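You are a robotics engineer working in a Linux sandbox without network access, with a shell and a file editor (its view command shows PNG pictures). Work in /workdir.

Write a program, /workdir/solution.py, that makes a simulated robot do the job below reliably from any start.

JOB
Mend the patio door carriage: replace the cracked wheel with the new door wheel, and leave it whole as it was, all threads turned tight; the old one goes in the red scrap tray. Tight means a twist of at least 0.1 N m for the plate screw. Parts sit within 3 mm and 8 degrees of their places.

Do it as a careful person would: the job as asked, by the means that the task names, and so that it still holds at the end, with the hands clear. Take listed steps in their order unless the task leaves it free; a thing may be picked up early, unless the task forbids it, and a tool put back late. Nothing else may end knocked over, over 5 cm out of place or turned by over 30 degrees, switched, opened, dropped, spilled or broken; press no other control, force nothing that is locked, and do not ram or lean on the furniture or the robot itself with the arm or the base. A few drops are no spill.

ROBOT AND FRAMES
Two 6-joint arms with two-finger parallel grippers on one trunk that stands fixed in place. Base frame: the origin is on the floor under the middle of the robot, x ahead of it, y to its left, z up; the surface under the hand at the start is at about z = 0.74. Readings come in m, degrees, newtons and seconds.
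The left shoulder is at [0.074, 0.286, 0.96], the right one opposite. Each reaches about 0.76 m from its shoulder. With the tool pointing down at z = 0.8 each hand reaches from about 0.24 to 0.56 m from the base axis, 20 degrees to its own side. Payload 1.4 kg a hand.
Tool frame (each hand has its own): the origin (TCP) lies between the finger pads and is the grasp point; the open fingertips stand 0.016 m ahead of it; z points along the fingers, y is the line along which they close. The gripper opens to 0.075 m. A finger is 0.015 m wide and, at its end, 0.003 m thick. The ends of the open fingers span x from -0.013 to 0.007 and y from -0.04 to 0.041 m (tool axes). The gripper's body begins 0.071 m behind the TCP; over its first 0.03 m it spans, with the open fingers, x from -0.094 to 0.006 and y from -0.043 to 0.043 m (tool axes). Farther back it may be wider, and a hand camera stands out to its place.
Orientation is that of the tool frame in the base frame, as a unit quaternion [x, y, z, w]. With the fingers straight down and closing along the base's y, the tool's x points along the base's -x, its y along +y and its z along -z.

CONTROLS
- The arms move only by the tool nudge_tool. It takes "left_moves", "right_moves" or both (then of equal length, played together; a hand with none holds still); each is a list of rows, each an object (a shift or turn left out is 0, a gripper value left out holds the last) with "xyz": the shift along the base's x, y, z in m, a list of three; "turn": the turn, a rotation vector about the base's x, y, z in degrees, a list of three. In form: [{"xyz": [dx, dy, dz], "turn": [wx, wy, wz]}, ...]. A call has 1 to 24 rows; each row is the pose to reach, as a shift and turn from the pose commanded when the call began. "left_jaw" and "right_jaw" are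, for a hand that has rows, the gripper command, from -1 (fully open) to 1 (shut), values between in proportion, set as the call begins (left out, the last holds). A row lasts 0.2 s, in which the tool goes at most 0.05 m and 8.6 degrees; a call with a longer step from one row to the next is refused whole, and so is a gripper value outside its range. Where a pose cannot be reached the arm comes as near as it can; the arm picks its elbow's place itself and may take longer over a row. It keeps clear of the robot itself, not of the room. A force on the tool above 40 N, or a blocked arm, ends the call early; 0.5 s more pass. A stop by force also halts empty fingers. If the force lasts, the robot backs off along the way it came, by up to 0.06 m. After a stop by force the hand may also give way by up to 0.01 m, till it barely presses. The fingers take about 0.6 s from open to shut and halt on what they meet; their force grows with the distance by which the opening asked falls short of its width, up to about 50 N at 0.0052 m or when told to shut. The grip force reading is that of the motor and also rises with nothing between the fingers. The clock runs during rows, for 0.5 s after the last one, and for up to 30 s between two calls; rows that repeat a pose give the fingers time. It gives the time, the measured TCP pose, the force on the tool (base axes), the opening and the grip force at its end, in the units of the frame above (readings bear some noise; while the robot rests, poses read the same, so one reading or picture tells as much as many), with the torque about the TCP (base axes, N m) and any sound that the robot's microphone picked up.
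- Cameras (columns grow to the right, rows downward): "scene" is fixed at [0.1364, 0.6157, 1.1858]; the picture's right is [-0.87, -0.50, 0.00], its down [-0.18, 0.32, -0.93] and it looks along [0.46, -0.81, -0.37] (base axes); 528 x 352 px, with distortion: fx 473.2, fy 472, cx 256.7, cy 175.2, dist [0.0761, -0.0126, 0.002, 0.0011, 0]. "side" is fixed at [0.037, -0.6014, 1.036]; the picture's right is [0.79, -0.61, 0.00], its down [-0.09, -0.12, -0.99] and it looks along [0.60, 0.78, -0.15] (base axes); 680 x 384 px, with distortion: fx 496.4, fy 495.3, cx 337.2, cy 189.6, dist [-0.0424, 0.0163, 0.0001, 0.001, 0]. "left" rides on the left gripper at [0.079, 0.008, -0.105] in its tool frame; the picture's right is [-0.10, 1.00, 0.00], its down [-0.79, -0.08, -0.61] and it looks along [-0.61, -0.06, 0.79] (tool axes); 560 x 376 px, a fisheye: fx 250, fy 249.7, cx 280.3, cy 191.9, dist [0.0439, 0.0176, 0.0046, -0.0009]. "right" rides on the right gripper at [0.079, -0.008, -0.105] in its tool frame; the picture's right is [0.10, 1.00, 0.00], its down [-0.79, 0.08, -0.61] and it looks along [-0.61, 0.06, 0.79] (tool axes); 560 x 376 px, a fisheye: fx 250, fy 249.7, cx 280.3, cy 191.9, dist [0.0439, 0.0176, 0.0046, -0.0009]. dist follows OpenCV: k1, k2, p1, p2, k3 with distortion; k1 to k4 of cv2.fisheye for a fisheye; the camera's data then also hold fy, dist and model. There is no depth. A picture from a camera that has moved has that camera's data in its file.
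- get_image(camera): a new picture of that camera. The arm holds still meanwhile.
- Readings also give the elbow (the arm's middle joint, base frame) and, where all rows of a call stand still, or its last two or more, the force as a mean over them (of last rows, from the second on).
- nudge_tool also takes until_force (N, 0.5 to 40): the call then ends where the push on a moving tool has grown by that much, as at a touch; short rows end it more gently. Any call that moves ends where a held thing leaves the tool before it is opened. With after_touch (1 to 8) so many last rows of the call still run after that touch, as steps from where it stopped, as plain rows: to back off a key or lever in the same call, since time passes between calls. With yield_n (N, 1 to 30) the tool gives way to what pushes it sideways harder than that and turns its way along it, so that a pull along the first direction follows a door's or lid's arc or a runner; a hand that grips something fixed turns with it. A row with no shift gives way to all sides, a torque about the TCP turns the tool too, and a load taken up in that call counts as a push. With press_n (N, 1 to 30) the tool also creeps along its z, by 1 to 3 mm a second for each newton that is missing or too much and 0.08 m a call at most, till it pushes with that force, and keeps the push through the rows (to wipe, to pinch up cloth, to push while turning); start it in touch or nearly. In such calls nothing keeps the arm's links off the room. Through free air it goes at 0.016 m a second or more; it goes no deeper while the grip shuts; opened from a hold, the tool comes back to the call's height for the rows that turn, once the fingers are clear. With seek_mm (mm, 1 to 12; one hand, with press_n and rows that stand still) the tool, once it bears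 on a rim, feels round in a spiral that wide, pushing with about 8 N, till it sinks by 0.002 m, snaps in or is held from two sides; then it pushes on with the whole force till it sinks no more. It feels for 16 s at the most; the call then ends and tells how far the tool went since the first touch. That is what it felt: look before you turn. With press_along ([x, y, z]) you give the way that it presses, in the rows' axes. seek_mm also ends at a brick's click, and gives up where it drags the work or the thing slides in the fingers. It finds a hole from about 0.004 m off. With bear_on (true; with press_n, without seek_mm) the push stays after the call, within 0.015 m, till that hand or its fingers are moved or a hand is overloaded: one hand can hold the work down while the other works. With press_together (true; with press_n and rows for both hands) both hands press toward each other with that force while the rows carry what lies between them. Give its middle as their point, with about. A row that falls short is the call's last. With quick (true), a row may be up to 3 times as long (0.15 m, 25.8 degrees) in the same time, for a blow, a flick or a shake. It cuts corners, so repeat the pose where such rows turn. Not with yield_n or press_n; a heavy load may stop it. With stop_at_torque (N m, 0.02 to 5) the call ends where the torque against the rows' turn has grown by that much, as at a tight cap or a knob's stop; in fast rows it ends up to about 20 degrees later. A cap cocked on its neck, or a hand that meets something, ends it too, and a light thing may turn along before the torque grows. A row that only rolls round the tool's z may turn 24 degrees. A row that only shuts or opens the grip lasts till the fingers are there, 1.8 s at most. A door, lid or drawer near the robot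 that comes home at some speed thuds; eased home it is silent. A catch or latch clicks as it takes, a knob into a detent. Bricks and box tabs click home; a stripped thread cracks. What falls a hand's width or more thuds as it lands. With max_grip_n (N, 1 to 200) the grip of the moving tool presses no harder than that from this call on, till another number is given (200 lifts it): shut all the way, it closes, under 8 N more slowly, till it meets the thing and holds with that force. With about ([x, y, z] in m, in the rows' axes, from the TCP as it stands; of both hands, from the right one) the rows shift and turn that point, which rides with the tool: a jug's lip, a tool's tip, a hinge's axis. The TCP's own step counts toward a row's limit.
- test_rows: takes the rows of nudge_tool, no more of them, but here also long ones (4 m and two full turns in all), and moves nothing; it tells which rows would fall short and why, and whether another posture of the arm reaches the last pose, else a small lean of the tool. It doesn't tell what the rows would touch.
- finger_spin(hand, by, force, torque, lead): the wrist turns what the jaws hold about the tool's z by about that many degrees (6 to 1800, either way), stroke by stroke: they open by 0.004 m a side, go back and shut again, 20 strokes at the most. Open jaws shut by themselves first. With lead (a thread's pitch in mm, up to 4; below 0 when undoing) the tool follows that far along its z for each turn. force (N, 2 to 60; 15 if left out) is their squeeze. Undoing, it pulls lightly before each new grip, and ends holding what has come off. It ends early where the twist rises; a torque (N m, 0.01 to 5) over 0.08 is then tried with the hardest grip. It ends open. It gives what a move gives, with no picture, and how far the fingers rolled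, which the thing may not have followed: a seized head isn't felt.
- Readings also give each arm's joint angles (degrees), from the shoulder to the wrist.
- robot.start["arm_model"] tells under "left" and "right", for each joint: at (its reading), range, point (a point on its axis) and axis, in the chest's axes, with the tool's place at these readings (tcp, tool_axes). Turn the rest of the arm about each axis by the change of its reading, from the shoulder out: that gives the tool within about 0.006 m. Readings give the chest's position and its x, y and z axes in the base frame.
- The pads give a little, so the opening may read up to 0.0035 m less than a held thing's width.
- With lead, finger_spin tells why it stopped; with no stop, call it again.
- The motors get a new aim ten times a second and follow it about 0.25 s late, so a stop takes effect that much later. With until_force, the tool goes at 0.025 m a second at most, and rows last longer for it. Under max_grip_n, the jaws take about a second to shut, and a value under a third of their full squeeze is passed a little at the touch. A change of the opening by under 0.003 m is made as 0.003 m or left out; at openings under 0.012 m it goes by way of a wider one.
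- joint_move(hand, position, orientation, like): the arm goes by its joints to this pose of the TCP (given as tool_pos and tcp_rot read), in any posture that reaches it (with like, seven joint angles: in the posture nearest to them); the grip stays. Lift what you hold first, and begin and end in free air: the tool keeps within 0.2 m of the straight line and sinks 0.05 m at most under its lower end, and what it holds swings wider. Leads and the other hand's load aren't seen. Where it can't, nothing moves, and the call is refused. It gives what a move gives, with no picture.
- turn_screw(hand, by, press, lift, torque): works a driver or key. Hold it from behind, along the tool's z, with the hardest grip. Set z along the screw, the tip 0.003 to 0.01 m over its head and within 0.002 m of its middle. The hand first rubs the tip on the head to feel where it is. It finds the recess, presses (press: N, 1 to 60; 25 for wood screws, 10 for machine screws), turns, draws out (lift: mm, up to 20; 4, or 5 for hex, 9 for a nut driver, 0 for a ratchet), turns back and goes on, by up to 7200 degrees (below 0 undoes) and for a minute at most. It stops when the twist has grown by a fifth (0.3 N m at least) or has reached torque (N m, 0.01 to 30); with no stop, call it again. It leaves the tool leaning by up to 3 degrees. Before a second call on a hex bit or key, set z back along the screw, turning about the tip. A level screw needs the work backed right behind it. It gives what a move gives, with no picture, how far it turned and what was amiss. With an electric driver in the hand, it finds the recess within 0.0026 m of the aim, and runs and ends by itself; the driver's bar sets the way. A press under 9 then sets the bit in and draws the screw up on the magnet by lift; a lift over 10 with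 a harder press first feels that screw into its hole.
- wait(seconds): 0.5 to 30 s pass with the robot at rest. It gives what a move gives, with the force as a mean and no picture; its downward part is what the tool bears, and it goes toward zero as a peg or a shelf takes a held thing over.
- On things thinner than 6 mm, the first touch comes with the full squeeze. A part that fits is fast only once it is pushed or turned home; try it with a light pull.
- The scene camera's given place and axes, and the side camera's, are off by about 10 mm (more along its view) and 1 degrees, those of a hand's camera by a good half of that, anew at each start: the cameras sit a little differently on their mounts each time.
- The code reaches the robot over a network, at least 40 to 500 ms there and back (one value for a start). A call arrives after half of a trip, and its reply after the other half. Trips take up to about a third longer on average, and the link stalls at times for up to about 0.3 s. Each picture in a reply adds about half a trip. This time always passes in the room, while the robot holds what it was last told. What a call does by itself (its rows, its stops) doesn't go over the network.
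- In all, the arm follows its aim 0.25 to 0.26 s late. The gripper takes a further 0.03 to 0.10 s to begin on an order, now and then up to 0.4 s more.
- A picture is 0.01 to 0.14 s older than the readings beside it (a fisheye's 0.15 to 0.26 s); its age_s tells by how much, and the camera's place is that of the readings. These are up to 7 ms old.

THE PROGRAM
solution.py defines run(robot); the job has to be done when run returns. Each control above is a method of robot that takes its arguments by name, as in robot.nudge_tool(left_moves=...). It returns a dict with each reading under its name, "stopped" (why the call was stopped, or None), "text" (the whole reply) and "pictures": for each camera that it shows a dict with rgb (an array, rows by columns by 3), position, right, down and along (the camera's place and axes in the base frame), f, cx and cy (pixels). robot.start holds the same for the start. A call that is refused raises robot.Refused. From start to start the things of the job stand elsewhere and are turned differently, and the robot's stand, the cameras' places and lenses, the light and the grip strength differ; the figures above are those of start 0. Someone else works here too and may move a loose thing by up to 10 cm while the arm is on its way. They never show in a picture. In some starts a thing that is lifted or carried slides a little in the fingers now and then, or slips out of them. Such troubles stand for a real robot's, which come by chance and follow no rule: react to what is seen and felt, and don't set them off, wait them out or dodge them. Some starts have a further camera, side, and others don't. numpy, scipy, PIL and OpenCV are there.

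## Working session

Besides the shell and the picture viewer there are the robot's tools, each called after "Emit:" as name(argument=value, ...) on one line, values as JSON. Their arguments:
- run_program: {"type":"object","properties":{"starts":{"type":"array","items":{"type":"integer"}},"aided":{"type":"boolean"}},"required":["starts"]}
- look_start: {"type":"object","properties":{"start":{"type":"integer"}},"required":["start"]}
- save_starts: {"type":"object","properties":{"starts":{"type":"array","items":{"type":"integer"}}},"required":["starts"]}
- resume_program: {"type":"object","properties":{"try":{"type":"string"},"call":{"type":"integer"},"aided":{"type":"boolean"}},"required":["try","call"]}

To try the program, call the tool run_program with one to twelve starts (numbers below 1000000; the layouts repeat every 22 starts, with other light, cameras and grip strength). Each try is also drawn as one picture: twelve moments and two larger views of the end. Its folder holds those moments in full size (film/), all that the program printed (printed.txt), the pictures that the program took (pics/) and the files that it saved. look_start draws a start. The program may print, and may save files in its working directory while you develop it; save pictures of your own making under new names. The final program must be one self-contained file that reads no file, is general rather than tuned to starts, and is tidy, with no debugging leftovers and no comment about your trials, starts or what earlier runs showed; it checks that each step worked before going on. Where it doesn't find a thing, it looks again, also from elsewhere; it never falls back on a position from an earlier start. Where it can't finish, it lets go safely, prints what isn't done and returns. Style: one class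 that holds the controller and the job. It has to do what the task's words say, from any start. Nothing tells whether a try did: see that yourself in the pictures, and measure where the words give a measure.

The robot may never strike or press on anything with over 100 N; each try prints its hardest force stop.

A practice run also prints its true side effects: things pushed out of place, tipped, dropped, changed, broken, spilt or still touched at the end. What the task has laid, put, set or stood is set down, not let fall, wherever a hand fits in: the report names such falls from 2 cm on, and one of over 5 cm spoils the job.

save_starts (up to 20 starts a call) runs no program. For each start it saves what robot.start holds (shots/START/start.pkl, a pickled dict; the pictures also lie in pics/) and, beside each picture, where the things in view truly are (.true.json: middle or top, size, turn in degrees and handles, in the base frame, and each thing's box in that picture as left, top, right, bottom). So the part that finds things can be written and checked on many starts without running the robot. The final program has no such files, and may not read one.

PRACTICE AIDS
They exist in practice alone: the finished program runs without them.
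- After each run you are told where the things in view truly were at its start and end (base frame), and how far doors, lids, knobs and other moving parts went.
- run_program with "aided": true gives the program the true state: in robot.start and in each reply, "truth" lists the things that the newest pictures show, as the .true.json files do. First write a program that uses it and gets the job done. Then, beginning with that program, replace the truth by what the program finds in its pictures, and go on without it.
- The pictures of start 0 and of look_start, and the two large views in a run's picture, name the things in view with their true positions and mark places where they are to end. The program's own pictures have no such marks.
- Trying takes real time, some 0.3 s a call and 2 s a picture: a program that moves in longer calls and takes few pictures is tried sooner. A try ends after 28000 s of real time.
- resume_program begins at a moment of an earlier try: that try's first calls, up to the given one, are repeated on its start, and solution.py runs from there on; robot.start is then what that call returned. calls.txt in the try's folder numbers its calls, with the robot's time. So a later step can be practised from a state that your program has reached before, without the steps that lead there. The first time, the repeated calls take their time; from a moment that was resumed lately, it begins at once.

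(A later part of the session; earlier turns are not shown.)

Emit:
run_program(starts=[0], aided=true)

```text
start 0: the program ran to its end; ended at 297 s after 137 calls; force stops 0; side effects: bog block power is still touched; picture: runs/019_start0/film.png
truly, at the start (base frame, m): door wheel middle [0.6, -0.029, 0.748], turned 132.0 degrees; door wheel middle [0.484, -0.14, 0.764], turned -90.0 degrees; side plate middle [0.49, -0.1, 0.788], turned -90.0 degrees; plate screw middle [0.49, -0.006, 0.782], turned -90.0 degrees; plate screw middle [0.49, -0.194, 0.782], turned -90.0 degrees; cracked wheel middle [0.484, -0.06, 0.764], turned -90.0 degrees; red scrap tray top [0.536, 0.13, 0.744], turned -34.0 degrees; carriage body middle [0.49, -0.1, 0.767], turned -90.0 degrees; scrap tray middle [0.536, 0.13, 0.754], turned -124.0 degrees; electric cross screwdriver middle [0.6, -0.343, 0.899], turned -94.0 degrees; way bar (green end pushed in: it drives in; red: o middle [0.595, -0.343, 0.848], slid to 0.005 (shut -0.005, open 0.005); electric cross screwdriver shaft middle [0.6, -0.344, 0.795], turned to -0.0 degrees (shut 0.0, open 360.0); tool block middle [0.601, -0.344, 0.775], turned -94.0 degrees
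truly, at the end (base frame, m): door wheel middle [0.6, -0.029, 0.748], turned 132.0 degrees; door wheel middle [0.484, -0.14, 0.764], turned -90.0 degrees; side plate middle [0.49, -0.1, 0.788], turned -90.0 degrees; plate screw middle [0.49, -0.006, 0.782], turned -90.0 degrees; plate screw middle [0.49, -0.194, 0.782], turned -88.0 degrees; cracked wheel middle [0.484, -0.06, 0.764], turned -90.0 degrees; red scrap tray top [0.536, 0.13, 0.744], turned -34.0 degrees; electric cross screwdriver middle [0.49, -0.195, 0.961], turned -79.0 degrees; way bar (green end pushed in: it drives in; red: o middle [0.495, -0.194, 0.91], slid to -0.005 (shut -0.005, open 0.005); electric cross screwdriver shaft middle [0.489, -0.196, 0.857], turned to 11791.3 degrees (shut 0.0, open 360.0); carriage body middle [0.49, -0.1, 0.767], turned -90.0 degrees; tool block middle [0.601, -0.344, 0.775], turned -94.0 degrees; leaflet middle [0.822, -0.029, 0.873], turned -101.0 degrees; scrap tray middle [0.536, 0.13, 0.754], turned -124.0 degrees
truly, parts that move: way bar (green end pushed in: it drives in; red: o slides from -5 (shut) to 5 (open) mm: 5 at the start, -5 to 5 on the way, -5 at the end; electric cross screwdriver shaft turns from 0 (shut) to 360 (open) degrees: -0 at the start, -0 to 11791.3 on the way, 11791.3 at the end
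Trying again: the screw didn't turn.
Trying again: the screw didn't turn.
Trying again: the screw didn't turn.
Trying again: the screw didn't turn.
Trying again: the screw didn't turn.
Traceback (most recent call last):
  File "solution.py", line 1460, in develop
    log('#####',i,what); m.attempt(*step); m.next_step=i+1; checkpoint(m,'%02d'%(i+1))
                         ~~~~~~~~~^^^^^^^
  File "solution.py", line 1384, in attempt
    raise Unfinished(str(trouble))
<run_path>.Unfinished: the screw didn't turn
```

```bash
cd /workdir; grep -v "^      play\|^snap\|^spot" runs/019_start0/log.txt | cut -c1-330 | sed -n 1,112p
```

```text
seat left 0.94 [-2.0, 1.6, 4.7, 0.0, 0.2, 0.1]
seat right 0.93 [0.5, 4.9, 5.2, 0.1, 0.2, -0.1]
travel left [0.29 0.34 1.03] lift 0 least 273
travel right [ 0.36 -0.13  1.04] lift 0 least 283
sight right stand 0.81 662 [0.0, 0.0, 7.9, 1.0, -1.0, 0.0] 0.3
travel right [ 0.3074 -0.1359  1.03  ] lift 0 least 221
sight right stand 0.79 557 [-2.8, 5.1, -1.1, 0.6, 0.2, 0.0] 1.2
travel right [ 0.4454 -0.0493  1.01  ] lift 0 least 215
sight right stand 0.81 389 [0.3, 1.6, 0.9, 0.1, -0.2, -0.1] 0.4
travel right [ 0.447  -0.1093  0.86  ] lift 0 least 180
sight right stand 0.84 603 [-1.0, -1.8, -1.3, 0.0, -0.1, -0.1] 1.5
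travel right [ 0.437  -0.1095  0.87  ] lift 0 least 57
sight right stand 0.82 612 [-0.7, 0.4, 1.6, -0.1, -0.1, -0.1] 3.2
yellow 0.0 1.0
travel right [ 0.29 -0.34  1.03] lift 0 least 160
travel left [0.36 0.13 1.04] lift 0 least 226
sight left stand 0.8 701 [-35.9, -7.4, -15.7, 2.2, 2.3, -6.6] 2.9
travel left [0.3932 0.0293 0.9   ] lift 0 least 215
sight left stand 0.79 625 [8.5, -2.6, 3.8, -0.0, -0.7, 0.4] 1.4
=== checkpoint 00 call 16 clock 43.9 cpu 13
stand [ 0.4965 -0.0879  0.74  ] 2
block [ 0.6158 -0.3309  0.74  ] -3
tray [0.5362 0.1429 0.74  ] -32
new wheel [ 0.6055 -0.0149  0.74  ] 0
leaflet [ 0.7811 -0.0027  0.74  ] -9
##### 0 take the driver
travel left [0.29 0.34 1.03] lift 0 least 204
travel right [ 0.4999 -0.3257  0.94  ] lift 0 least 77
sight right stand 0.81 592 [-1.5, -2.1, -2.1, -0.4, 0.2, 0.0] 1.0
sight right block 0.88 233 [-2.4, 2.0, 0.9, -0.2, -0.2, 0.3] 1.5
refine driver 0.84 125 [-0.1, -0.3, 0.1, -0.0, -0.2, -2.1] 1
travel right [ 0.5519 -0.3242  0.9298] lift 0 least 22
sight right stand 0.76 241 [0.2, -0.7, 0.4, -0.1, 0.2, -0.0] 2.1
sight right block 0.88 225 [0.2, -0.5, 0.4, -0.0, -0.1, -0.0] 0.5
refine driver 0.84 84 [0.0, 0.1, 0.1, -0.0, 0.1, 0.6] 1
>> lifted driver  driver@[110.3, -244.0, 82.2] 
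      T r wheel [110, 71, 8] 0 | r wheel [-6, -40, 24] 0 | e plate [0, 0, 48] 0 | e screw [0, 94, 42] 0 | e screw [0, -94, 42] 0 | d wheel [-6, 40, 24] 0 | bar [105, -244, 184] 0.005 | r shaft [111, -243, 82] 0.0 | l block [111, -244, 35] 0 | ge body [0, 0, 27] 0 | ap tray [46, 230, 14] 0
=== checkpoint 01 call 25 clock 71.7 cpu 15
##### 1 set the driver's bar
travel right [ 0.4252 -0.033   1.0305] lift 0 least 56
refine driver 0.68 58 [0.3, -0.8, -0.3, 0.2, 0.4, 0.2] 1
sight left driver 0.61 74 [2.6, 0.5, -0.3, 0.1, -1.2, 0.0] 4.3
bar 1.0 0.0
   align [-1.6  3.3  1.8]
   align [-0.3 -0.7  0.1]
>> at the bar  driver@[-89.1, 124.7, 141.0] 
      T r wheel [110, 71, 8] 0 | r wheel [-6, -40, 24] 0 | e plate [0, 0, 48] 0 | e screw [0, 94, 42] 0 | e screw [0, -94, 42] 0 | d wheel [-6, 40, 24] 0 | bar [-77, 83, 234] 0.005 | r shaft [-86, 126, 141] 0.0 | ge body [0, 0, 27] 0 | ap tray [46, 230, 14] 0 | l block [111, -244, 35] 0
>> pinched 0.0512  driver@[-91.5, 123.8, 140.6] heard: click
      T r wheel [110, 71, 8] 0 | r wheel [-6, -40, 24] 0 | e plate [0, 0, 48] 0 | e screw [0, 94, 42] 0 | e screw [0, -94, 42] 0 | d wheel [-6, 40, 24] 0 | bar [-70, 86, 234] -0.005 | r shaft [-89, 125, 141] 0.0 | ge body [0, 0, 27] 0 | ap tray [46, 230, 14] 0 | l block [111, -244, 35] 0
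sight left driver 0.64 77 [0.9, 0.1, -0.4, 0.1, -0.6, -0.0] 4.7
bar 0.0 1.0
travel left [0.29 0.34 1.03] lift 0 least 102
=== checkpoint 02 call 41 clock 112.6 cpu 16
##### 2 turn the first screw
travel right [ 0.435  -0.1955  0.9799] lift 0 least 69
sight right stand 0.82 658 [-0.0, -0.6, -1.0, -0.0, 0.0, -0.0] 0.7
body 0.8 308 [0.0, -0.2, 0.0, 0.0, -0.0, 0.0]
refine driver 0.77 65 [0.1, -0.2, -0.1, 0.2, -0.2, -0.0] 1
travel right [ 0.4936 -0.1829  0.9669] lift 0 least 22
sight right stand 0.81 502 [0.3, -0.6, 0.0, -0.0, -0.0, -0.1] 1.3
body 0.77 263 [0.0, -0.2, 0.0, 0.0, -0.0, -0.0]
refine driver 0.76 64 [0.0, -0.1, -0.1, 0.2, -0.1, -0.0] 1
   align [ 1.3  1.4 10.7]
   align [0.1 0.1 0.3]
>> over the screw  driver@[0.1, -93.9, 54.3] 
      T r wheel [110, 71, 8] 0 | r wheel [-6, -40, 24] 0 | e plate [0, 0, 48] 0 | e screw [0, 94, 42] 0 | e screw [0, -94, 42] 0 | d wheel [-6, 40, 24] 0 | bar [5, -94, 157] -0.005 | r shaft [1, -95, 54] 0.0 | ge body [0, 0, 27] 0 | l block [111, -244, 35] 0 | ap tray [46, 230, 14] 0
>> set in  driver@[-3.7, -94.5, 49.1] 
      T r wheel [110, 71, 8] 0 | r wheel [-6, -40, 24] 0 | e plate [0, 0, 48] 0 | e screw [0, 94, 42] 0 | e screw [0, -94, 42] 0 | d wheel [-6, 40, 24] 0 | bar [2, -94, 152] -0.005 | r shaft [-3, -95, 50] 0.0 | ge body [0, 0, 27] 0 | l block [111, -244, 35] 0 | ap tray [46, 230, 14] 0
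>> running [-0.02, 0.21, -0.02] [-1.6, 0.3, 8.3]  driver@[-3.2, -94.5, 48.0] 
      T r wheel [110, 71, 8] 0 | r wheel [-6, -40, 24] 0 | e plate [0, 0, 48] 0 | e screw [0, 94, 42] 0 | e screw [0, -94, 42] 0 | d wheel [-6, 40, 24] 0 | bar [2, -94, 152] -0.005 | r shaft [-3, -95, 50] 167.4 | ge body [0, 0, 27] 0 | l block [111, -244, 35] 0 | ap tray [46, 230, 14] 0
>> running [-0.04, -0.03, -0.01] [0.6, 0.2, 5.4]  driver@[-4.6, -94.8, 48.3] 
      T r wheel [110, 71, 8] 0 | r wheel [-6, -40, 24] 0 | e plate [0, 0, 48] 0 | e screw [0, 94, 42] 0 | e screw [0, -94, 42] 0 | d wheel [-6, 40, 24] 0 | bar [2, -94, 152] -0.005 | r shaft [-4, -96, 50] 770.9 | ge body [0, 0, 27] 0 | l block [111, -244, 35] 0 | ap tray [46, 230, 14] 0
>> running [-0.01, 0.0, 0.03] [0.6, -0.3, 4.1]  driver@[-4.3, -95.2, 48.3] 
      T r wheel [110, 71, 8] 0 | r wheel [-6, -40, 24] 0 | e plate [0, 0, 48] 0 | e screw [0, 94, 42] 0 | e screw [0, -94, 42] 0 | d wheel [-6, 40, 24] 0 | bar [2, -95, 152] -0.005 | r shaft [-3, -96, 50] 1049.4 | ge body [0, 0, 27] 0 | l block [111, -244, 35] 0 | ap tray [46, 230, 14] 0
>> running [-0.04, -0.06, -0.02] [0.6, 0.2, 5.5]  driver@[-3.8, -95.1, 48.3] 
      T r wheel [110, 71, 8] 0 | r wheel [-6, -40, 24] 0 | e plate [0, 0, 48] 0 | e screw [0, 94, 42] 0 | e screw [0, -94, 42] 0 | d wheel [-6, 40, 24] 0 | bar [2, -95, 152] -0.005 | r shaft [-3, -96, 50] 1279.0 | ge body [0, 0, 27] 0 | l block [111, -244, 35] 0 | ap tray [46, 230, 14] 0
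>> running [0.03, -0.01, 0.0] [0.5, -0.3, 4.7]  driver@[-3.7, -95.0, 48.3] 
      T r wheel [110, 71, 8] 0 | r wheel [-6, -40, 24] 0 | e plate [0, 0, 48] 0 | e screw [0, 94, 42] 0 | e screw [0, -94, 42] 0 | d wheel [-6, 40, 24] 0 | bar [2, -95, 152] -0.005 | r shaft [-3, -96, 50] 1513.1 | ge body [0, 0, 27] 0 | l block [111, -244, 35] 0 | ap tray [46, 230, 14] 0
>> running [0.0, 0.01, -0.03] [-0.1, 0.9, 5.1]  driver@[-3.2, -94.6, 48.1] 
      T r wheel [110, 71, 8] 0 | r wheel [-6, -40, 24] 0 | e plate [0, 0, 48] 0 | e screw [0, 94, 42] 0 | e screw [0, -94, 42] 0 | d wheel [-6, 40, 24] 0 | bar [3, -94, 152] -0.005 | r shaft [-2, -96, 50] 1755.3 | ge body [0, 0, 27] 0 | l block [111, -244, 35] 0 | ap tray [46, 230, 14] 0
>> running [-0.04, 0.14, 0.0] [-0.7, 0.4, 8.4]  driver@[-4.8, -94.2, 48.0] 
      T r wheel [110, 71, 8] 0 | r wheel [-6, -40, 24] 0 | e plate [0, 0, 48] 0 | e screw [0, 94, 42] 0 | e screw [0, -94, 42] 0 | d wheel [-6, 40, 24] 0 | bar [1, -94, 152] -0.005 | r shaft [-4, -95, 50] 2189.5 | ge body [0, 0, 27] 0 | l block [111, -244, 35] 0 | ap tray [46, 230, 14] 0
>> running [-0.02, 0.04, 0.0] [0.4, -0.9, 4.4]  driver@[-4.9, -94.8, 48.1] 
      T r wheel [110, 71, 8] 0 | r wheel [-6, -40, 24] 0 | e plate [0, 0, 48] 0 | e screw [0, 94, 42] 0 | e screw [0, -94, 42] 0 | d wheel [-6, 40, 24] 0 | bar [1, -94, 152] -0.005 | r shaft [-4, -96, 50] 2758.1 | ge body [0, 0, 27] 0 | l block [111, -244, 35] 0 | ap tray [46, 230, 14] 0
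>> off the screw -1.0  driver@[0.1, -95.5, 72.4] 
      T r wheel [110, 71, 8] 0 | r wheel [-6, -40, 24] 0 | e plate [0, 0, 48] 0 | e screw [0, 94, 42] 0 | e screw [0, -94, 42] 0 | d wheel [-6, 40, 24] 0 | bar [6, -94, 175] -0.005 | r shaft [1, -95, 73] 3145.3 | ge body [0, 0, 27] 0 | l block [111, -244, 35] 0 | ap tray [46, 230, 14] 0
PRINT Trying again: the screw didn't turn.
travel right [ 0.4348 -0.1954  0.98  ] lift 0 least 58
sight right stand 0.82 655 [-0.4, 0.4, -0.3, 0.0, 0.0, 0.1] 0.5
body 0.79 305 [0.0, -0.2, 0.0, 0.0, -0.0, -0.0]
refine driver 0.82 70 [-0.1, 0.0, -0.2, -0.0, -0.3, 0.0] 1
travel right [ 0.4937 -0.1829  0.9671] lift 0 least 21
sight right stand 0.81 522 [0.2, -0.0, 0.1, -0.0, -0.0, -0.0] 0.1
body 0.78 278 [0.0, -0.1, 0.0, 0.0, -0.0, 0.0]
refine driver 0.75 64 [-0.1, -0.0, 0.0, 0.2, -0.1, -0.0] 1
   align [ 0.2 -0.   9.5]
   align [ 0.2  0.2 -0.8]
>> over the screw  driver@[0.2, -93.8, 53.2] 
      T r wheel [110, 71, 8] 0 | r wheel [-6, -40, 24] 0 | e plate [0, 0, 48] 0 | e screw [0, 94, 42] 0 | e screw [0, -94, 42] 0 | d wheel [-6, 40, 24] 0 | bar [5, -93, 156] -0.005 | r shaft [0, -94, 54] 3145.3 | ge body [0, 0, 27] 0 | l block [111, -244, 35] 0 | ap tray [46, 230, 14] 0
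>> set in  driver@[-3.4, -94.7, 48.8] 
      T r wheel [110, 71, 8] 0 | r wheel [-6, -40, 24] 0 | e plate [0, 0, 48] 0 | e screw [0, 94, 42] 0 | e screw [0, -94, 42] 0 | d wheel [-6, 40, 24] 0 | bar [2, -93, 152] -0.005 | r shaft [-4, -95, 50] 3145.3 | ge body [0, 0, 27] 0 | l block [111, -244, 35] 0 | ap tray [46, 230, 14] 0
>> running [0.01, 0.01, 0.02] [-3.1, -0.8, 4.8]  driver@[-4.5, -93.6, 48.1] 
      T r wheel [110, 71, 8] 0 | r wheel [-6, -40, 24] 0 | e plate [0, 0, 48] 0 | e screw [0, 94, 42] 0 | e screw [0, -94, 42] 0 | d wheel [-6, 40, 24] 0 | bar [1, -94, 152] -0.005 | r shaft [-5, -95, 50] 3348.9 | ge body [0, 0, 27] 0 | l block [111, -244, 35] 0 | ap tray [46, 230, 14] 0
>> running [-0.01, -0.08, -0.01] [-1.4, -0.8, 5.7]  driver@[-4.3, -95.2, 48.1] 
      T r wheel [110, 71, 8] 0 | r wheel [-6, -40, 24] 0 | e plate [0, 0, 48] 0 | e screw [0, 94, 42] 0 | e screw [0, -94, 42] 0 | d wheel [-6, 40, 24] 0 | bar [1, -94, 152] -0.005 | r shaft [-4, -96, 50] 3697.2 | ge body [0, 0, 27] 0 | l block [111, -244, 35] 0 | ap tray [46, 230, 14] 0
>> running [-0.02, -0.03, -0.01] [0.5, -0.7, 4.6]  driver@[-4.2, -95.2, 48.1] 
      T r wheel [110, 71, 8] 0 | r wheel [-6, -40, 24] 0 | e plate [0, 0, 48] 0 | e screw [0, 94, 42] 0 | e screw [0, -94, 42] 0 | d wheel [-6, 40, 24] 0 | bar [1, -94, 152] -0.005 | r shaft [-4, -96, 50] 3936.7 | ge body [0, 0, 27] 0 | l block [111, -244, 35] 0 | ap tray [46, 230, 14] 0
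>> running [-0.03, -0.06, -0.01] [-0.1, 0.9, 5.4]  driver@[-3.8, -95.3, 48.1] 
      T r wheel [110, 71, 8] 0 | r wheel [-6, -40, 24] 0 | e plate [0, 0, 48] 0 | e screw [0, 94, 42] 0 | e screw [0, -94, 42] 0 | d wheel [-6, 40, 24] 0 | bar [1, -94, 152] -0.005 | r shaft [-4, -96, 50] 4183.2 | ge body [0, 0, 27] 0 | l block [111, -244, 35] 0 | ap tray [46, 230, 14] 0
>> running [-0.01, -0.06, -0.02] [-0.6, 0.2, 5.8]  driver@[-3.5, -95.3, 48.1] 
      T r wheel [110, 71, 8] 0 | r wheel [-6, -40, 24] 0 | e plate [0, 0, 48] 0 | e screw [0, 94, 42] 0 | e screw [0, -94, 42] 0 | d wheel [-6, 40, 24] 0 | bar [2, -94, 152] -0.005 | r shaft [-4, -96, 50] 4415.9 | ge body [0, 0, 27] 0 | l block [111, -244, 35] 0 | ap tray [46, 230, 14] 0
>> running [-0.06, -0.08, -0.03] [-1.3, -0.3, 5.7]  driver@[-3.0, -95.3, 48.2] 
```

```bash
cd /workdir; ls; wc -l src/*.py tools/*; cat src/e_control.py
```

```text
__pycache__
exp
pics
runs
shots
solution.py
src
start0
tools
view
    79 src/a_geom.py
   283 src/b_vision.py
    41 src/c_arm.py
   149 src/d_shapes.py
   428 src/e_control.py
   419 src/f_job.py
    43 tools/base.py
    11 tools/build.sh
    12 tools/crop.py
    64 tools/debug_tail.py
    71 tools/dev.py
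    18 tools/mont.py
    25 tools/probe_head.py
    11 tools/summ.py
    32 tools/t1.py
    21 tools/t10.py
    20 tools/t11.py
    11 tools/t12.py
     9 tools/t13.py
    24 tools/t2.py
    32 tools/t3.py
    11 tools/t4.py
    37 tools/t5.py
    41 tools/t6.py
    53 tools/t7.py
    34 tools/t8.py
    13 tools/t9.py
  1992 total


# ---------------------------------------------------------------- the controller and the job

HANDS = {"left": 1, "right": -1}
OPEN = 0.075
STIFFNESS = np.array([80.0, 80, 80, 10, 10, 10])
SWINGS = np.linspace(1, 0, 11) * (-1) ** np.arange(11)
WIGGLE = np.array([0.6, 0.7, -1.0, 1.2, 1.2, 1.5]) * DEG
# What is learnt about each arm: joint zeros, shift and turn of its foot, sag per joint, the camera's seat
# on the gripper, and a passing rest that fades as the arm moves on.
ZEROS, FOOT, SAG, SEAT, REST = slice(0, 6), slice(6, 12), slice(12, 16), slice(16, 22), slice(22, 28)
REST_DOUBT = spread(0.8, 0.2)
FIRST_DOUBT = np.diag(np.concatenate([
    (np.array([1.2, 1.2, 1.2, 2.5, 2.5, 3.5]) * DEG) ** 2, np.diag(spread((35, 35, 12), (0.8, 0.8, 3))),
    (np.array([0.12, 0.15, 0.5, 0.5]) * DEG) ** 2, np.diag(spread(5, 0.4)), np.diag(REST_DOUBT)]))
# High poses from which the bench is searched: x, y to the hand's own side, yaw to the other side, and pitch.
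LOOKOUTS = [(0.36, 0.13, 0, 26), (0.34, 0.13, 0, 0), (0.42, 0.0, 25, 30), (0.35, 0.3, -10, 22), (0.48, 0.1, 5, 28),
            (0.33, -0.03, 45, 10), (0.3, 0.3, -20, 0)]
# Ways to hold a flat thing, as hand and pitch, the best first.
FINE_WAYS = [("right", pitch * DEG) for pitch in (10, 16, 22)]
ALL_WAYS = [(hand, pitch * DEG) for pitch in (14, 24, 32, 38, 44, 50) for hand in ("right", "left")]
ON_BENCH = spread((5, 5, 0.01), (0.01, 0.01, 4))
DRIVER_GRIP = (-0.006, 0, 0.164)
UNDO, TIGHTEN = 1, -1


def pinch(name, pitch):
    """The tool's pose, in a flat thing's frame, with the fingertips low on both its sides."""
    return hand_pose((-0.005 * np.cos(2 * pitch), 0, KINDS[name]["tips"]), 0, pitch) @ pose((-0.0055, 0, -0.016))


def bar_pinch(way, back):
    """The tool's pose, in the driver's frame, with one finger on the bar's end and the other on the handle."""
    slant = pose(rotvec=(0, 0, way * 18 * DEG))
    return hand_pose((0, 0.008, 0.1042), -90 * DEG, 100 * DEG) @ slant @ pose((0, 0, -back))


class Trouble(Exception):
    """A step went wrong; another go may mend it. lost names a thing that has to be found anew."""

    def __init__(self, what, lost=None):
        super().__init__(what)
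        self.lost = lost


class Unfinished(Exception):
    """A step could not be done."""


class CarriageMender:
    def __init__(self, robot):
        self.robot = robot
        self.arms = {hand: make_arm(robot.start, hand) for hand in HANDS}
        self.state, self.angles, self.things = {}, {}, {}
        self.note(robot.start)
        self.sent = {hand: self.reading(hand) for hand in HANDS}
        self.bias = {hand: np.zeros(6) for hand in HANDS}
        self.load = {hand: 0.0 for hand in HANDS}
        self.mount = {hand: inv(self.arms[hand]["tool"]) @ make_view(robot.start["pictures"][hand])["read"]
                      for hand in HANDS}
        self.learnt = {hand: np.zeros(len(FIRST_DOUBT)) for hand in HANDS}
        self.doubt = {hand: FIRST_DOUBT.copy() for hand in HANDS}
        self.last_angles = {hand: self.arms[hand]["home"] for hand in HANDS}
        self.bare = np.zeros(bench_grid(0, 0.01).shape[:2], bool)

    # ------------------------------------------------------------ where the hands truly are

    def reading(self, hand):
        return pose(self.state[hand + "_tool_pos"], Rotation.from_quat(self.state[hand + "_tcp_rot"]).as_rotvec())

    def width(self, hand):
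        return self.state[hand + "_width"]

    def true_tool(self, hand, angles, learnt=None):
        """The tool's true pose at these joint readings."""
        learnt = self.learnt[hand] if learnt is None else learnt
        arm = self.arms[hand]
        tool, jacobian, points = forward(arm, angles)
        weights = ((2, points[1:3].mean(0), 1.4), (3, points[2:4].mean(0), 1.0), (4, points[3], 0.4),
                   (6, apply(tool, (-0.04, 0, -0.12)), 1.0), (6, tool[:3, 3], self.load[hand] / 9.8))
        torques = np.zeros(6)
        for count, centre, mass in weights:
            lever = centre - points[:count]
            torques[:count] += 9.8 * mass * (lever[:, 0] * jacobian[4, :count] - lever[:, 1] * jacobian[3, :count])
        bent = angles + learnt[ZEROS]
        bent[1:5] += learnt[SAG] * (torques[1:5] - (9, 4.5, 0, 0))
        return moved(twist(learnt[FOOT], arm["points"][0]) @ forward(arm, bent)[0], learnt[REST])

    def seat(self, hand, learnt=None):
        """The camera's true pose in the tool's frame."""
        return moved(self.mount[hand], (self.learnt[hand] if learnt is None else learnt)[SEAT])

    def tool(self, hand):
        return self.true_tool(hand, self.angles[hand])

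    def posture(self, hand, goal):
        """The joint readings at which the tool truly stands at the goal, and the room that the joints have left."""
        wanted, angles = goal, None
        for _ in range(4):
            angles = solve(self.arms[hand], wanted, angles)[0]
            wanted = moved(forward(self.arms[hand], angles)[0], gap(goal, self.true_tool(hand, angles)))
        return solve(self.arms[hand], wanted, angles)

    def room(self, hand, *goals):
        return min(self.posture(hand, goal)[1] for goal in goals)

    def learn(self, hand, slopes, expected, step, doubt):
        """Takes in a measured twist that depends, by these slopes, on what is learnt."""
        gain = self.doubt[hand] @ slopes.T @ np.linalg.inv(expected)
        self.learnt[hand] = self.learnt[hand] + gain @ step
        self.doubt[hand] = self.doubt[hand] - gain @ (expected - doubt) @ gain.T

    # ------------------------------------------------------------ where the things are
    # A thing's pose "at" is given in the frame of what carries it, "by": a hand, another thing, or None.

    def add(self, name, at, by=None):
        self.things[name] = dict(KINDS[name], at=at, by=by)

    def frame(self, by):
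        return np.eye(4) if by is None else self.tool(by) if by in HANDS else self.where(by)

    def where(self, name):
        return self.frame(self.things[name]["by"]) @ self.things[name]["at"]

    def put(self, name, at, by):
        """Notes that a thing stands at this pose of the base frame, and what carries it."""
        self.things[name].update(at=inv(self.frame(by)) @ at, by=by)

    def held(self, hand):
        return next((name for name, thing in self.things.items() if thing["by"] == hand), None)

    def family(self, name):
        """A thing and all that rides on it."""
        return [name] + [each for child, thing in self.things.items() if thing["by"] == name
                         for each in self.family(child)]

    def whole_shape(self, name):
        back = inv(self.where(name))
        return [piece for each in self.family(name) for piece in placed(self.things[each]["shape"], back @ self.where(each))]

    # ------------------------------------------------------------ seeing

    def snap(self, hand):
        """A view from the hand's camera at rest, posed by what is learnt so far."""
        for _ in range(3):
            view = make_view(self.robot.get_image(camera=hand)["pictures"][hand])
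            read = view["read"] @ inv(self.mount[hand])
            if norm(gap(read, self.reading(hand))[:3]) < 2.5 * MM:
                break
            self.pause(0.5)
        self.angles[hand] = solve(self.arms[hand], read)[0]
        view["hand"], view["angles"] = hand, self.angles[hand]
        view["grippers"] = [(gripper_solids(round(self.width(each) / MM)), inv(self.tool(hand)) @ self.tool(each),
                             (1.5 if each == hand else 10) * MM) for each in HANDS]
        keep = np.exp(-norm(view["angles"] - self.last_angles[hand]) / (40 * DEG) - 0.05)
        fade = np.ones(len(FIRST_DOUBT))
        fade[REST] = keep
        self.learnt[hand] = self.learnt[hand] * fade
        self.doubt[hand] = self.doubt[hand] * np.outer(fade, fade)
        self.doubt[hand][REST, REST] += (1 - keep ** 2) * REST_DOUBT
        self.last_angles[hand] = view["angles"]
        self.pose_view(view)
        log_view(self, view)
        return view

    def pose_view(self, view, but=None):
        """Sets the view's pose, and lets the grippers and all known things, but one and its riders, screen it."""
        view["tool"] = self.true_tool(view["hand"], view["angles"])
        view["pose"] = view["tool"] @ self.seat(view["hand"])
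        view["screens"] = [(shape, view["tool"] @ at, margin) for shape, at, margin in view["grippers"]]
        view["screens"] += [(thing["shape"], self.where(name), -0.25 * MM) for name, thing in self.things.items()
                            if name not in (self.family(but) if but else ())]

    def view_slopes(self, view, pivot):
        """How a thing seems to move in the view, as a twist about the pivot, with what is learnt."""
        hand, slopes, here = view["hand"], [], pose(pivot)
        for nudge in 1e-6 * np.eye(len(FIRST_DOUBT)):
            learnt = self.learnt[hand] + nudge
            camera = self.true_tool(hand, view["angles"], learnt) @ self.seat(hand, learnt)
            slopes.append(gap(camera @ inv(view["pose"]) @ here, here) / -1e-6)
        return np.array(slopes).T

    def find_seat(self, view, hand):
        """Learns how the camera sits on its gripper from the outline of the fingers."""
        own = dict(view, pose=self.seat(hand), screens=[])
        slopes = -np.eye(len(FIRST_DOUBT))[SEAT]
        expected = slopes @ self.doubt[hand] @ slopes.T
        found = search([own], finger_outline(self.width(hand)), np.eye(4), expected, own["pose"][:3, 3], 4000, 8)
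        log("seat", hand, round(found["share"], 2), fmt(found["step"]))
        if found["share"] > 0.55:
            self.learn(hand, slopes, expected, found["step"], found["doubt"])
        return found["share"] > 0.55

    def sight(self, view, name, own_doubt=None, near=None):
        """Finds a thing where it is thought to be, or near another pose, and tells whether it is there.

        What the thing's own doubt doesn't account for corrects the view and what is learnt about the arm.
        """
        hand, at, shape = view["hand"], self.where(name), self.whole_shape(name)
        self.pose_view(view, name)
        pivot = at[:3, 3]
        slopes = self.view_slopes(view, pivot)
        own_doubt = np.zeros((6, 6)) if own_doubt is None else own_doubt
        expected = slopes @ self.doubt[hand] @ slopes.T + own_doubt
        found = fit([view], shape, at, expected, pivot, None if near is None else gap(near, at), (3, 2.5, 2, 1.5, 1.5))
        if near is None and (found["share"] < 0.6 or np.trace(expected[:3, :3]) > (3 * MM) ** 2):
            found = max(found, search([view], shape, at, expected * 2, pivot), key=lambda each: each["share"])
        good = found["share"] > 0.42 and found["count"] > (15 if own_doubt.any() else 40)
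        log("sight", hand, name, round(found["share"], 2), int(found["count"]), fmt(found["step"]), round(found["surprise"], 1))
        if good:
            if found["step"] @ np.linalg.solve(expected, found["step"]) > 30 and not own_doubt.any():
                jump = np.linalg.solve(slopes[:, REST], found["step"])
                self.doubt[hand][REST, REST] += np.outer(jump, jump) + REST_DOUBT
                expected = slopes @ self.doubt[hand] @ slopes.T
            found = fit([view], shape, at, expected / 3, pivot, found["step"], (1.5, 1.5))
            self.learn(hand, slopes, expected, found["step"], found["doubt"] * 3)
            self.put(name, moved(at, own_doubt @ np.linalg.solve(expected, found["step"])), self.things[name]["by"])
        self.pose_view(view)
        return good

    def refine(self, view, name, doubt, pivot=None, widen=(1,)):
        """Finds a thing in a view whose pose is trusted, and tells whether it is there."""
        at, shape, best = self.where(name), self.whole_shape(name), None
        self.pose_view(view, name)
        for factor in widen:
            found = search([view], shape, at, doubt * factor ** 2, pivot, 500 * factor)
            best = found if best is None or found["share"] > best["share"] + 0.08 else best
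            if best["share"] > 0.65:
                break
        good = best["share"] > 0.42 and best["count"] > 15
        log("refine", name, round(best["share"], 2), int(best["count"]), fmt(best["step"]), factor)
        if good:
            self.put(name, best["at"], self.things[name]["by"])
        self.pose_view(view)
        return good

    def look(self, hand):
        """A view that is set right by the carriage, as far as it shows that."""
        view = self.snap(hand)
        self.pose_view(view, "stand")
        if len(visible_edges(view, self.whole_shape("stand"), self.where("stand"))[0]) > 90:
            view["sighted"] = self.sight(view, "stand")
        self.pose_view(view)
        return view

    def find_body(self, view):
        """The carriage has a little play in its stand."""
        self.pose_view(view, "body")
        found = fit([view], self.whole_shape("body"), self.where("body"), spread((0.5, 0.5, 0.01), (0.01, 0.01, 0.2)),
                    reaches=(2, 1.5, 1.5))
        log("body", round(found["share"], 2), int(found["count"]), fmt(gap(found["at"], self.where("stand"))))
        if found["share"] > 0.42 and found["count"] > 40 and norm(gap(found["at"], self.where("stand"))[:3]) < 2.5 * MM:
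            self.put("body", found["at"], "stand")
        self.pose_view(view)

    def find_held(self, view):
        """Finds how a thing sits in the hand whose camera took the view: it can slide and turn between the pads."""
        name = self.held(view["hand"])
        self.pose_view(view)
        axes = np.kron(np.eye(2), view["tool"][:3, :3])
        doubt = axes @ spread((1.2, 0.5, 1.0), (0.3, 1.0, 0.4)) @ axes.T
        return self.refine(view, name, doubt, view["tool"][:3, 3], (1, 5))

    def spot(self, views, name):
        """Searches all of the views for a thing. Returns the pose at which it seems to stand, or None."""
        shape, best, most = self.whole_shape(name), None, 0.0
        doubt = spread((12, 12, 15), (3, 3, 5)) if name == "stand" else spread((7, 7, 2), (0.5, 0.5, 6))
        doubt[1, 1] *= 16 if name == "leaflet" else 1
        for view in views:
            self.pose_view(view, name)
            starts = guesses(view, KINDS[name])
            starts += [at @ standing((0, 0, 0), 90 * DEG) for at in starts[:1] if name in ("tray", "block")]
            for found in (search([view], shape, at, doubt) for at in starts):
                part = found["count"] / max(1, len(visible_edges(dict(view, screens=[]), shape, found["at"])[0]))
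                merit = found["share"] * np.sqrt(part) * found["count"] / (found["count"] + 15)
                log("spot", name, round(found["share"], 2), int(found["count"]), round(merit, 2), found["at"][:3, 3], round(heading(found["at"]) / DEG))
                if found["share"] > 0.5 and merit > max(most, 0.3):
                    best, most = found["at"], merit
            if most > 0.55:
                break
        return best

    def lookouts(self, hand):
        """Goes from one look-out to the next."""
        self.make_way(hand)
        for x, y, yaw, pitch in LOOKOUTS:
            self.travel(hand, hand_pose((x, y * HANDS[hand], 1.04), -yaw * HANDS[hand] * DEG, pitch * DEG))
            yield

    def find(self, name, hand="right", views=()):
        """Finds a thing anywhere on the bench: in the given views, or else from the look-outs."""
        for some in chain([views], ([self.look(hand)] for _ in self.lookouts(hand))):
            seems = self.spot(some, name)
            if seems is not None:
                self.put(name, upright(seems, BENCH), None)
                return
        raise Unfinished(f"the {name} is nowhere to be seen")

    # ------------------------------------------------------------ moving

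    def note(self, reply):
        """Takes in a reply. The joint readings tell a tool's turn better than its own reading does."""
        self.state = reply
        for hand, arm in self.arms.items():
            angles = np.radians(reply[hand + "_joint angles"])[arm["used"]]
            tool, jacobian, _ = forward(arm, angles)
            error = gap(self.reading(hand), tool) * (1, 1, 1, 0.25, 0.25, 0.25)
            self.angles[hand] = angles + np.linalg.solve(jacobian.T @ jacobian + 1e-6 * np.eye(6), jacobian.T @ error)

    def pause(self, seconds):
        self.note(self.robot.wait(seconds=seconds))

    def command(self, hand, angles):
        """The pose to ask for so that the soft joints come to these angles under their load."""
        give = forward(self.arms[hand], angles)[1][2] / STIFFNESS
        return forward(self.arms[hand], angles + self.bias[hand] + self.load[hand] * give)[0]

    def play(self, hand, poses, **options):
        """Sends poses, one a row. Returns why the arm stopped early, or None."""
        while poses:
            batch, poses = poses[:24], poses[24:]
            steps = [gap(each, self.sent[hand]) for each in batch]
            rows = [{"xyz": step[:3].tolist(), "turn": np.degrees(step[3:]).tolist()} for step in steps]
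            self.note(self.robot.nudge_tool(**{hand + "_moves": rows}, **options))
            self.sent[hand] = batch[-1]
            log_play(self, hand, rows, options)
            if self.state["stopped"]:
                self.sent = {each: self.reading(each) for each in HANDS}
                return self.state["stopped"]
        return None

    def move(self, hand, *goals, stride=0.035, load=None, wiggle=0.0):
        """Takes the tool along straight lines through true poses, and returns the joint angles that it aimed at.

        load is the weight that the hand is to bear from now on; below 0 it presses down. A wiggle shakes every
        joint less and less at the end, so that friction leaves none of them off its aim.
        """
        self.load[hand] = self.load[hand] if load is None else load
        rows = [self.sent[hand]]
        for goal in goals:
            angles = self.posture(hand, goal)[0]
            start, step = rows[-1], gap(self.command(hand, angles), rows[-1])
            count = int(np.ceil(1.3 * max(norm(step[:3]) / stride, norm(step[3:]) / (6 * DEG), 1e-6)))
            parts = np.arange(1, count + 1) / count
            rows += [moved(start, step * part) for part in parts - 0.3 * np.sin(2 * np.pi * parts) / (2 * np.pi)]
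        rows += [self.command(hand, angles + wiggle * WIGGLE * part) for part in SWINGS] if wiggle else []
        stopped = self.play(hand, rows[1:] + rows[-1:])
        name = self.held(hand)
        if name and self.width(hand) < KINDS[name]["width"] - 8 * MM:
            self.release(hand, None)
            raise Trouble(f"the {name} slipped out of the fingers", name)
        if stopped:
            raise Trouble(f"the arm stopped early: {stopped}")
        return angles

    def settle(self, hand, *goals, wiggle=0.8):
        """Moves in free air and comes to rest as exactly as it can."""
        angles = self.move(hand, *goals, wiggle=wiggle)
        self.bias[hand] = self.bias[hand] + 0.5 * (angles - self.angles[hand]).clip(-2 * DEG, 2 * DEG)

    def align(self, hand, goal, point=(0, 0, 0), within=0.7 * MM):
        """Settles the tool till a point of it is, seen from above, where the goal has it."""
        for _ in range(6):
            miss = apply(self.tool(hand), point) - apply(goal, point)
            log("   align", np.round(miss / MM, 1))
            if norm(miss * (1, 1, 0.4)) < within:
                return
            self.settle(hand, goal)

    def clearance(self, hand, goal, width, but=None):
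        """How far the hand, its forearm and its load would stay from the bench and all things but one."""
        points, wants = gripper_points(round(width / MM))
        wrist = apply(goal, (-0.044, 0, -0.24))
        forearm = wrist + np.arange(0, 0.25, 0.03)[:, None] * unit(self.arms[hand]["points"][1] - wrist)
        points, wants = np.vstack([apply(goal, points), forearm]), np.append(wants, np.full(len(forearm), 0.05))
        name = self.held(hand)
        if name and name != but:
            load = apply(goal @ self.things[name]["at"], outer_points(self.things[name]["shape"]))
            points, wants = np.vstack([points, load]), np.append(wants, np.zeros(len(load)))
        gaps = [distance(points, thing["shape"], self.where(each)) for each, thing in self.things.items()
                if each not in (name, but)]
        return (np.min(gaps + [points[:, 2] - BENCH], 0) - wants).min()

    def within_reach(self, hand, goal):
        """The goal, drawn toward the shoulder if the arm is too short for it."""
        inward = unit((self.arms[hand]["points"][0] - goal[:3, 3]) * (1, 1, 0))
        for _ in range(8):
            if self.room(hand, goal) > 0:
                break
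            goal = pose(0.008 * inward) @ goal
        return goal

    def travel(self, hand, goal, exactly=False):
        """Goes up, across and down to the goal, as low as what is in the way allows."""
        here, routes = self.tool(hand), []
        for lift in (0, 0.02, 0.04, 0.07, 0.1, 0.14, 0.19, 0.25):
            top = min(max(here[2, 3], goal[2, 3]) + lift, 1.1)
            a, b = (self.within_reach(hand, raised(end, top - end[2, 3])) for end in (here, goal))
            parts = np.linspace(0, 1, 3 + int(norm(gap(b, a)[:3]) / 0.02))
            least = min(self.clearance(hand, moved(a, gap(b, a) * part), self.width(hand)) for part in parts)
            routes.append((least, [a, b, goal]))
            if least > 0.014:
                break
        least, route = max(routes, key=lambda each: each[0])
        log("travel", hand, goal[:3, 3], "lift", lift, "least", round(least / MM))
        route = [end for end, after in zip(route, route[1:]) if min(norm(gap(end, each)) for each in (here, after)) > MM]
        (self.settle if exactly else self.move)(hand, *route, goal)

    def make_way(self, hand):
        """Parks the other hand to its own side."""
        other = next(each for each in HANDS if each != hand)
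        rest = hand_pose((0.29, 0.34 * HANDS[other], 1.03), -15 * DEG * HANDS[other], 15 * DEG)
        if norm(gap(rest, self.tool(other))[:3]) > 0.06:
            self.travel(other, rest)

    def grip(self, hand, width, force=200):
        """Sets the jaws to an opening, or with 0 shuts them with this force. Returns the opening."""
        rows = [self.sent[hand]] * (3 if width else 7)
        self.play(hand, rows, max_grip_n=force, **{hand + "_jaw": float(1 - 2 * min(width, OPEN) / OPEN)})
        return self.width(hand)

    def release(self, hand, by, spare=0.014):
        """Opens the hand. What it held is carried by something else from now on."""
        name = self.held(hand)
        self.put(name, self.where(name), by)
        self.load[hand] = 0.0
        self.grip(hand, KINDS[name]["width"] + spare)
```

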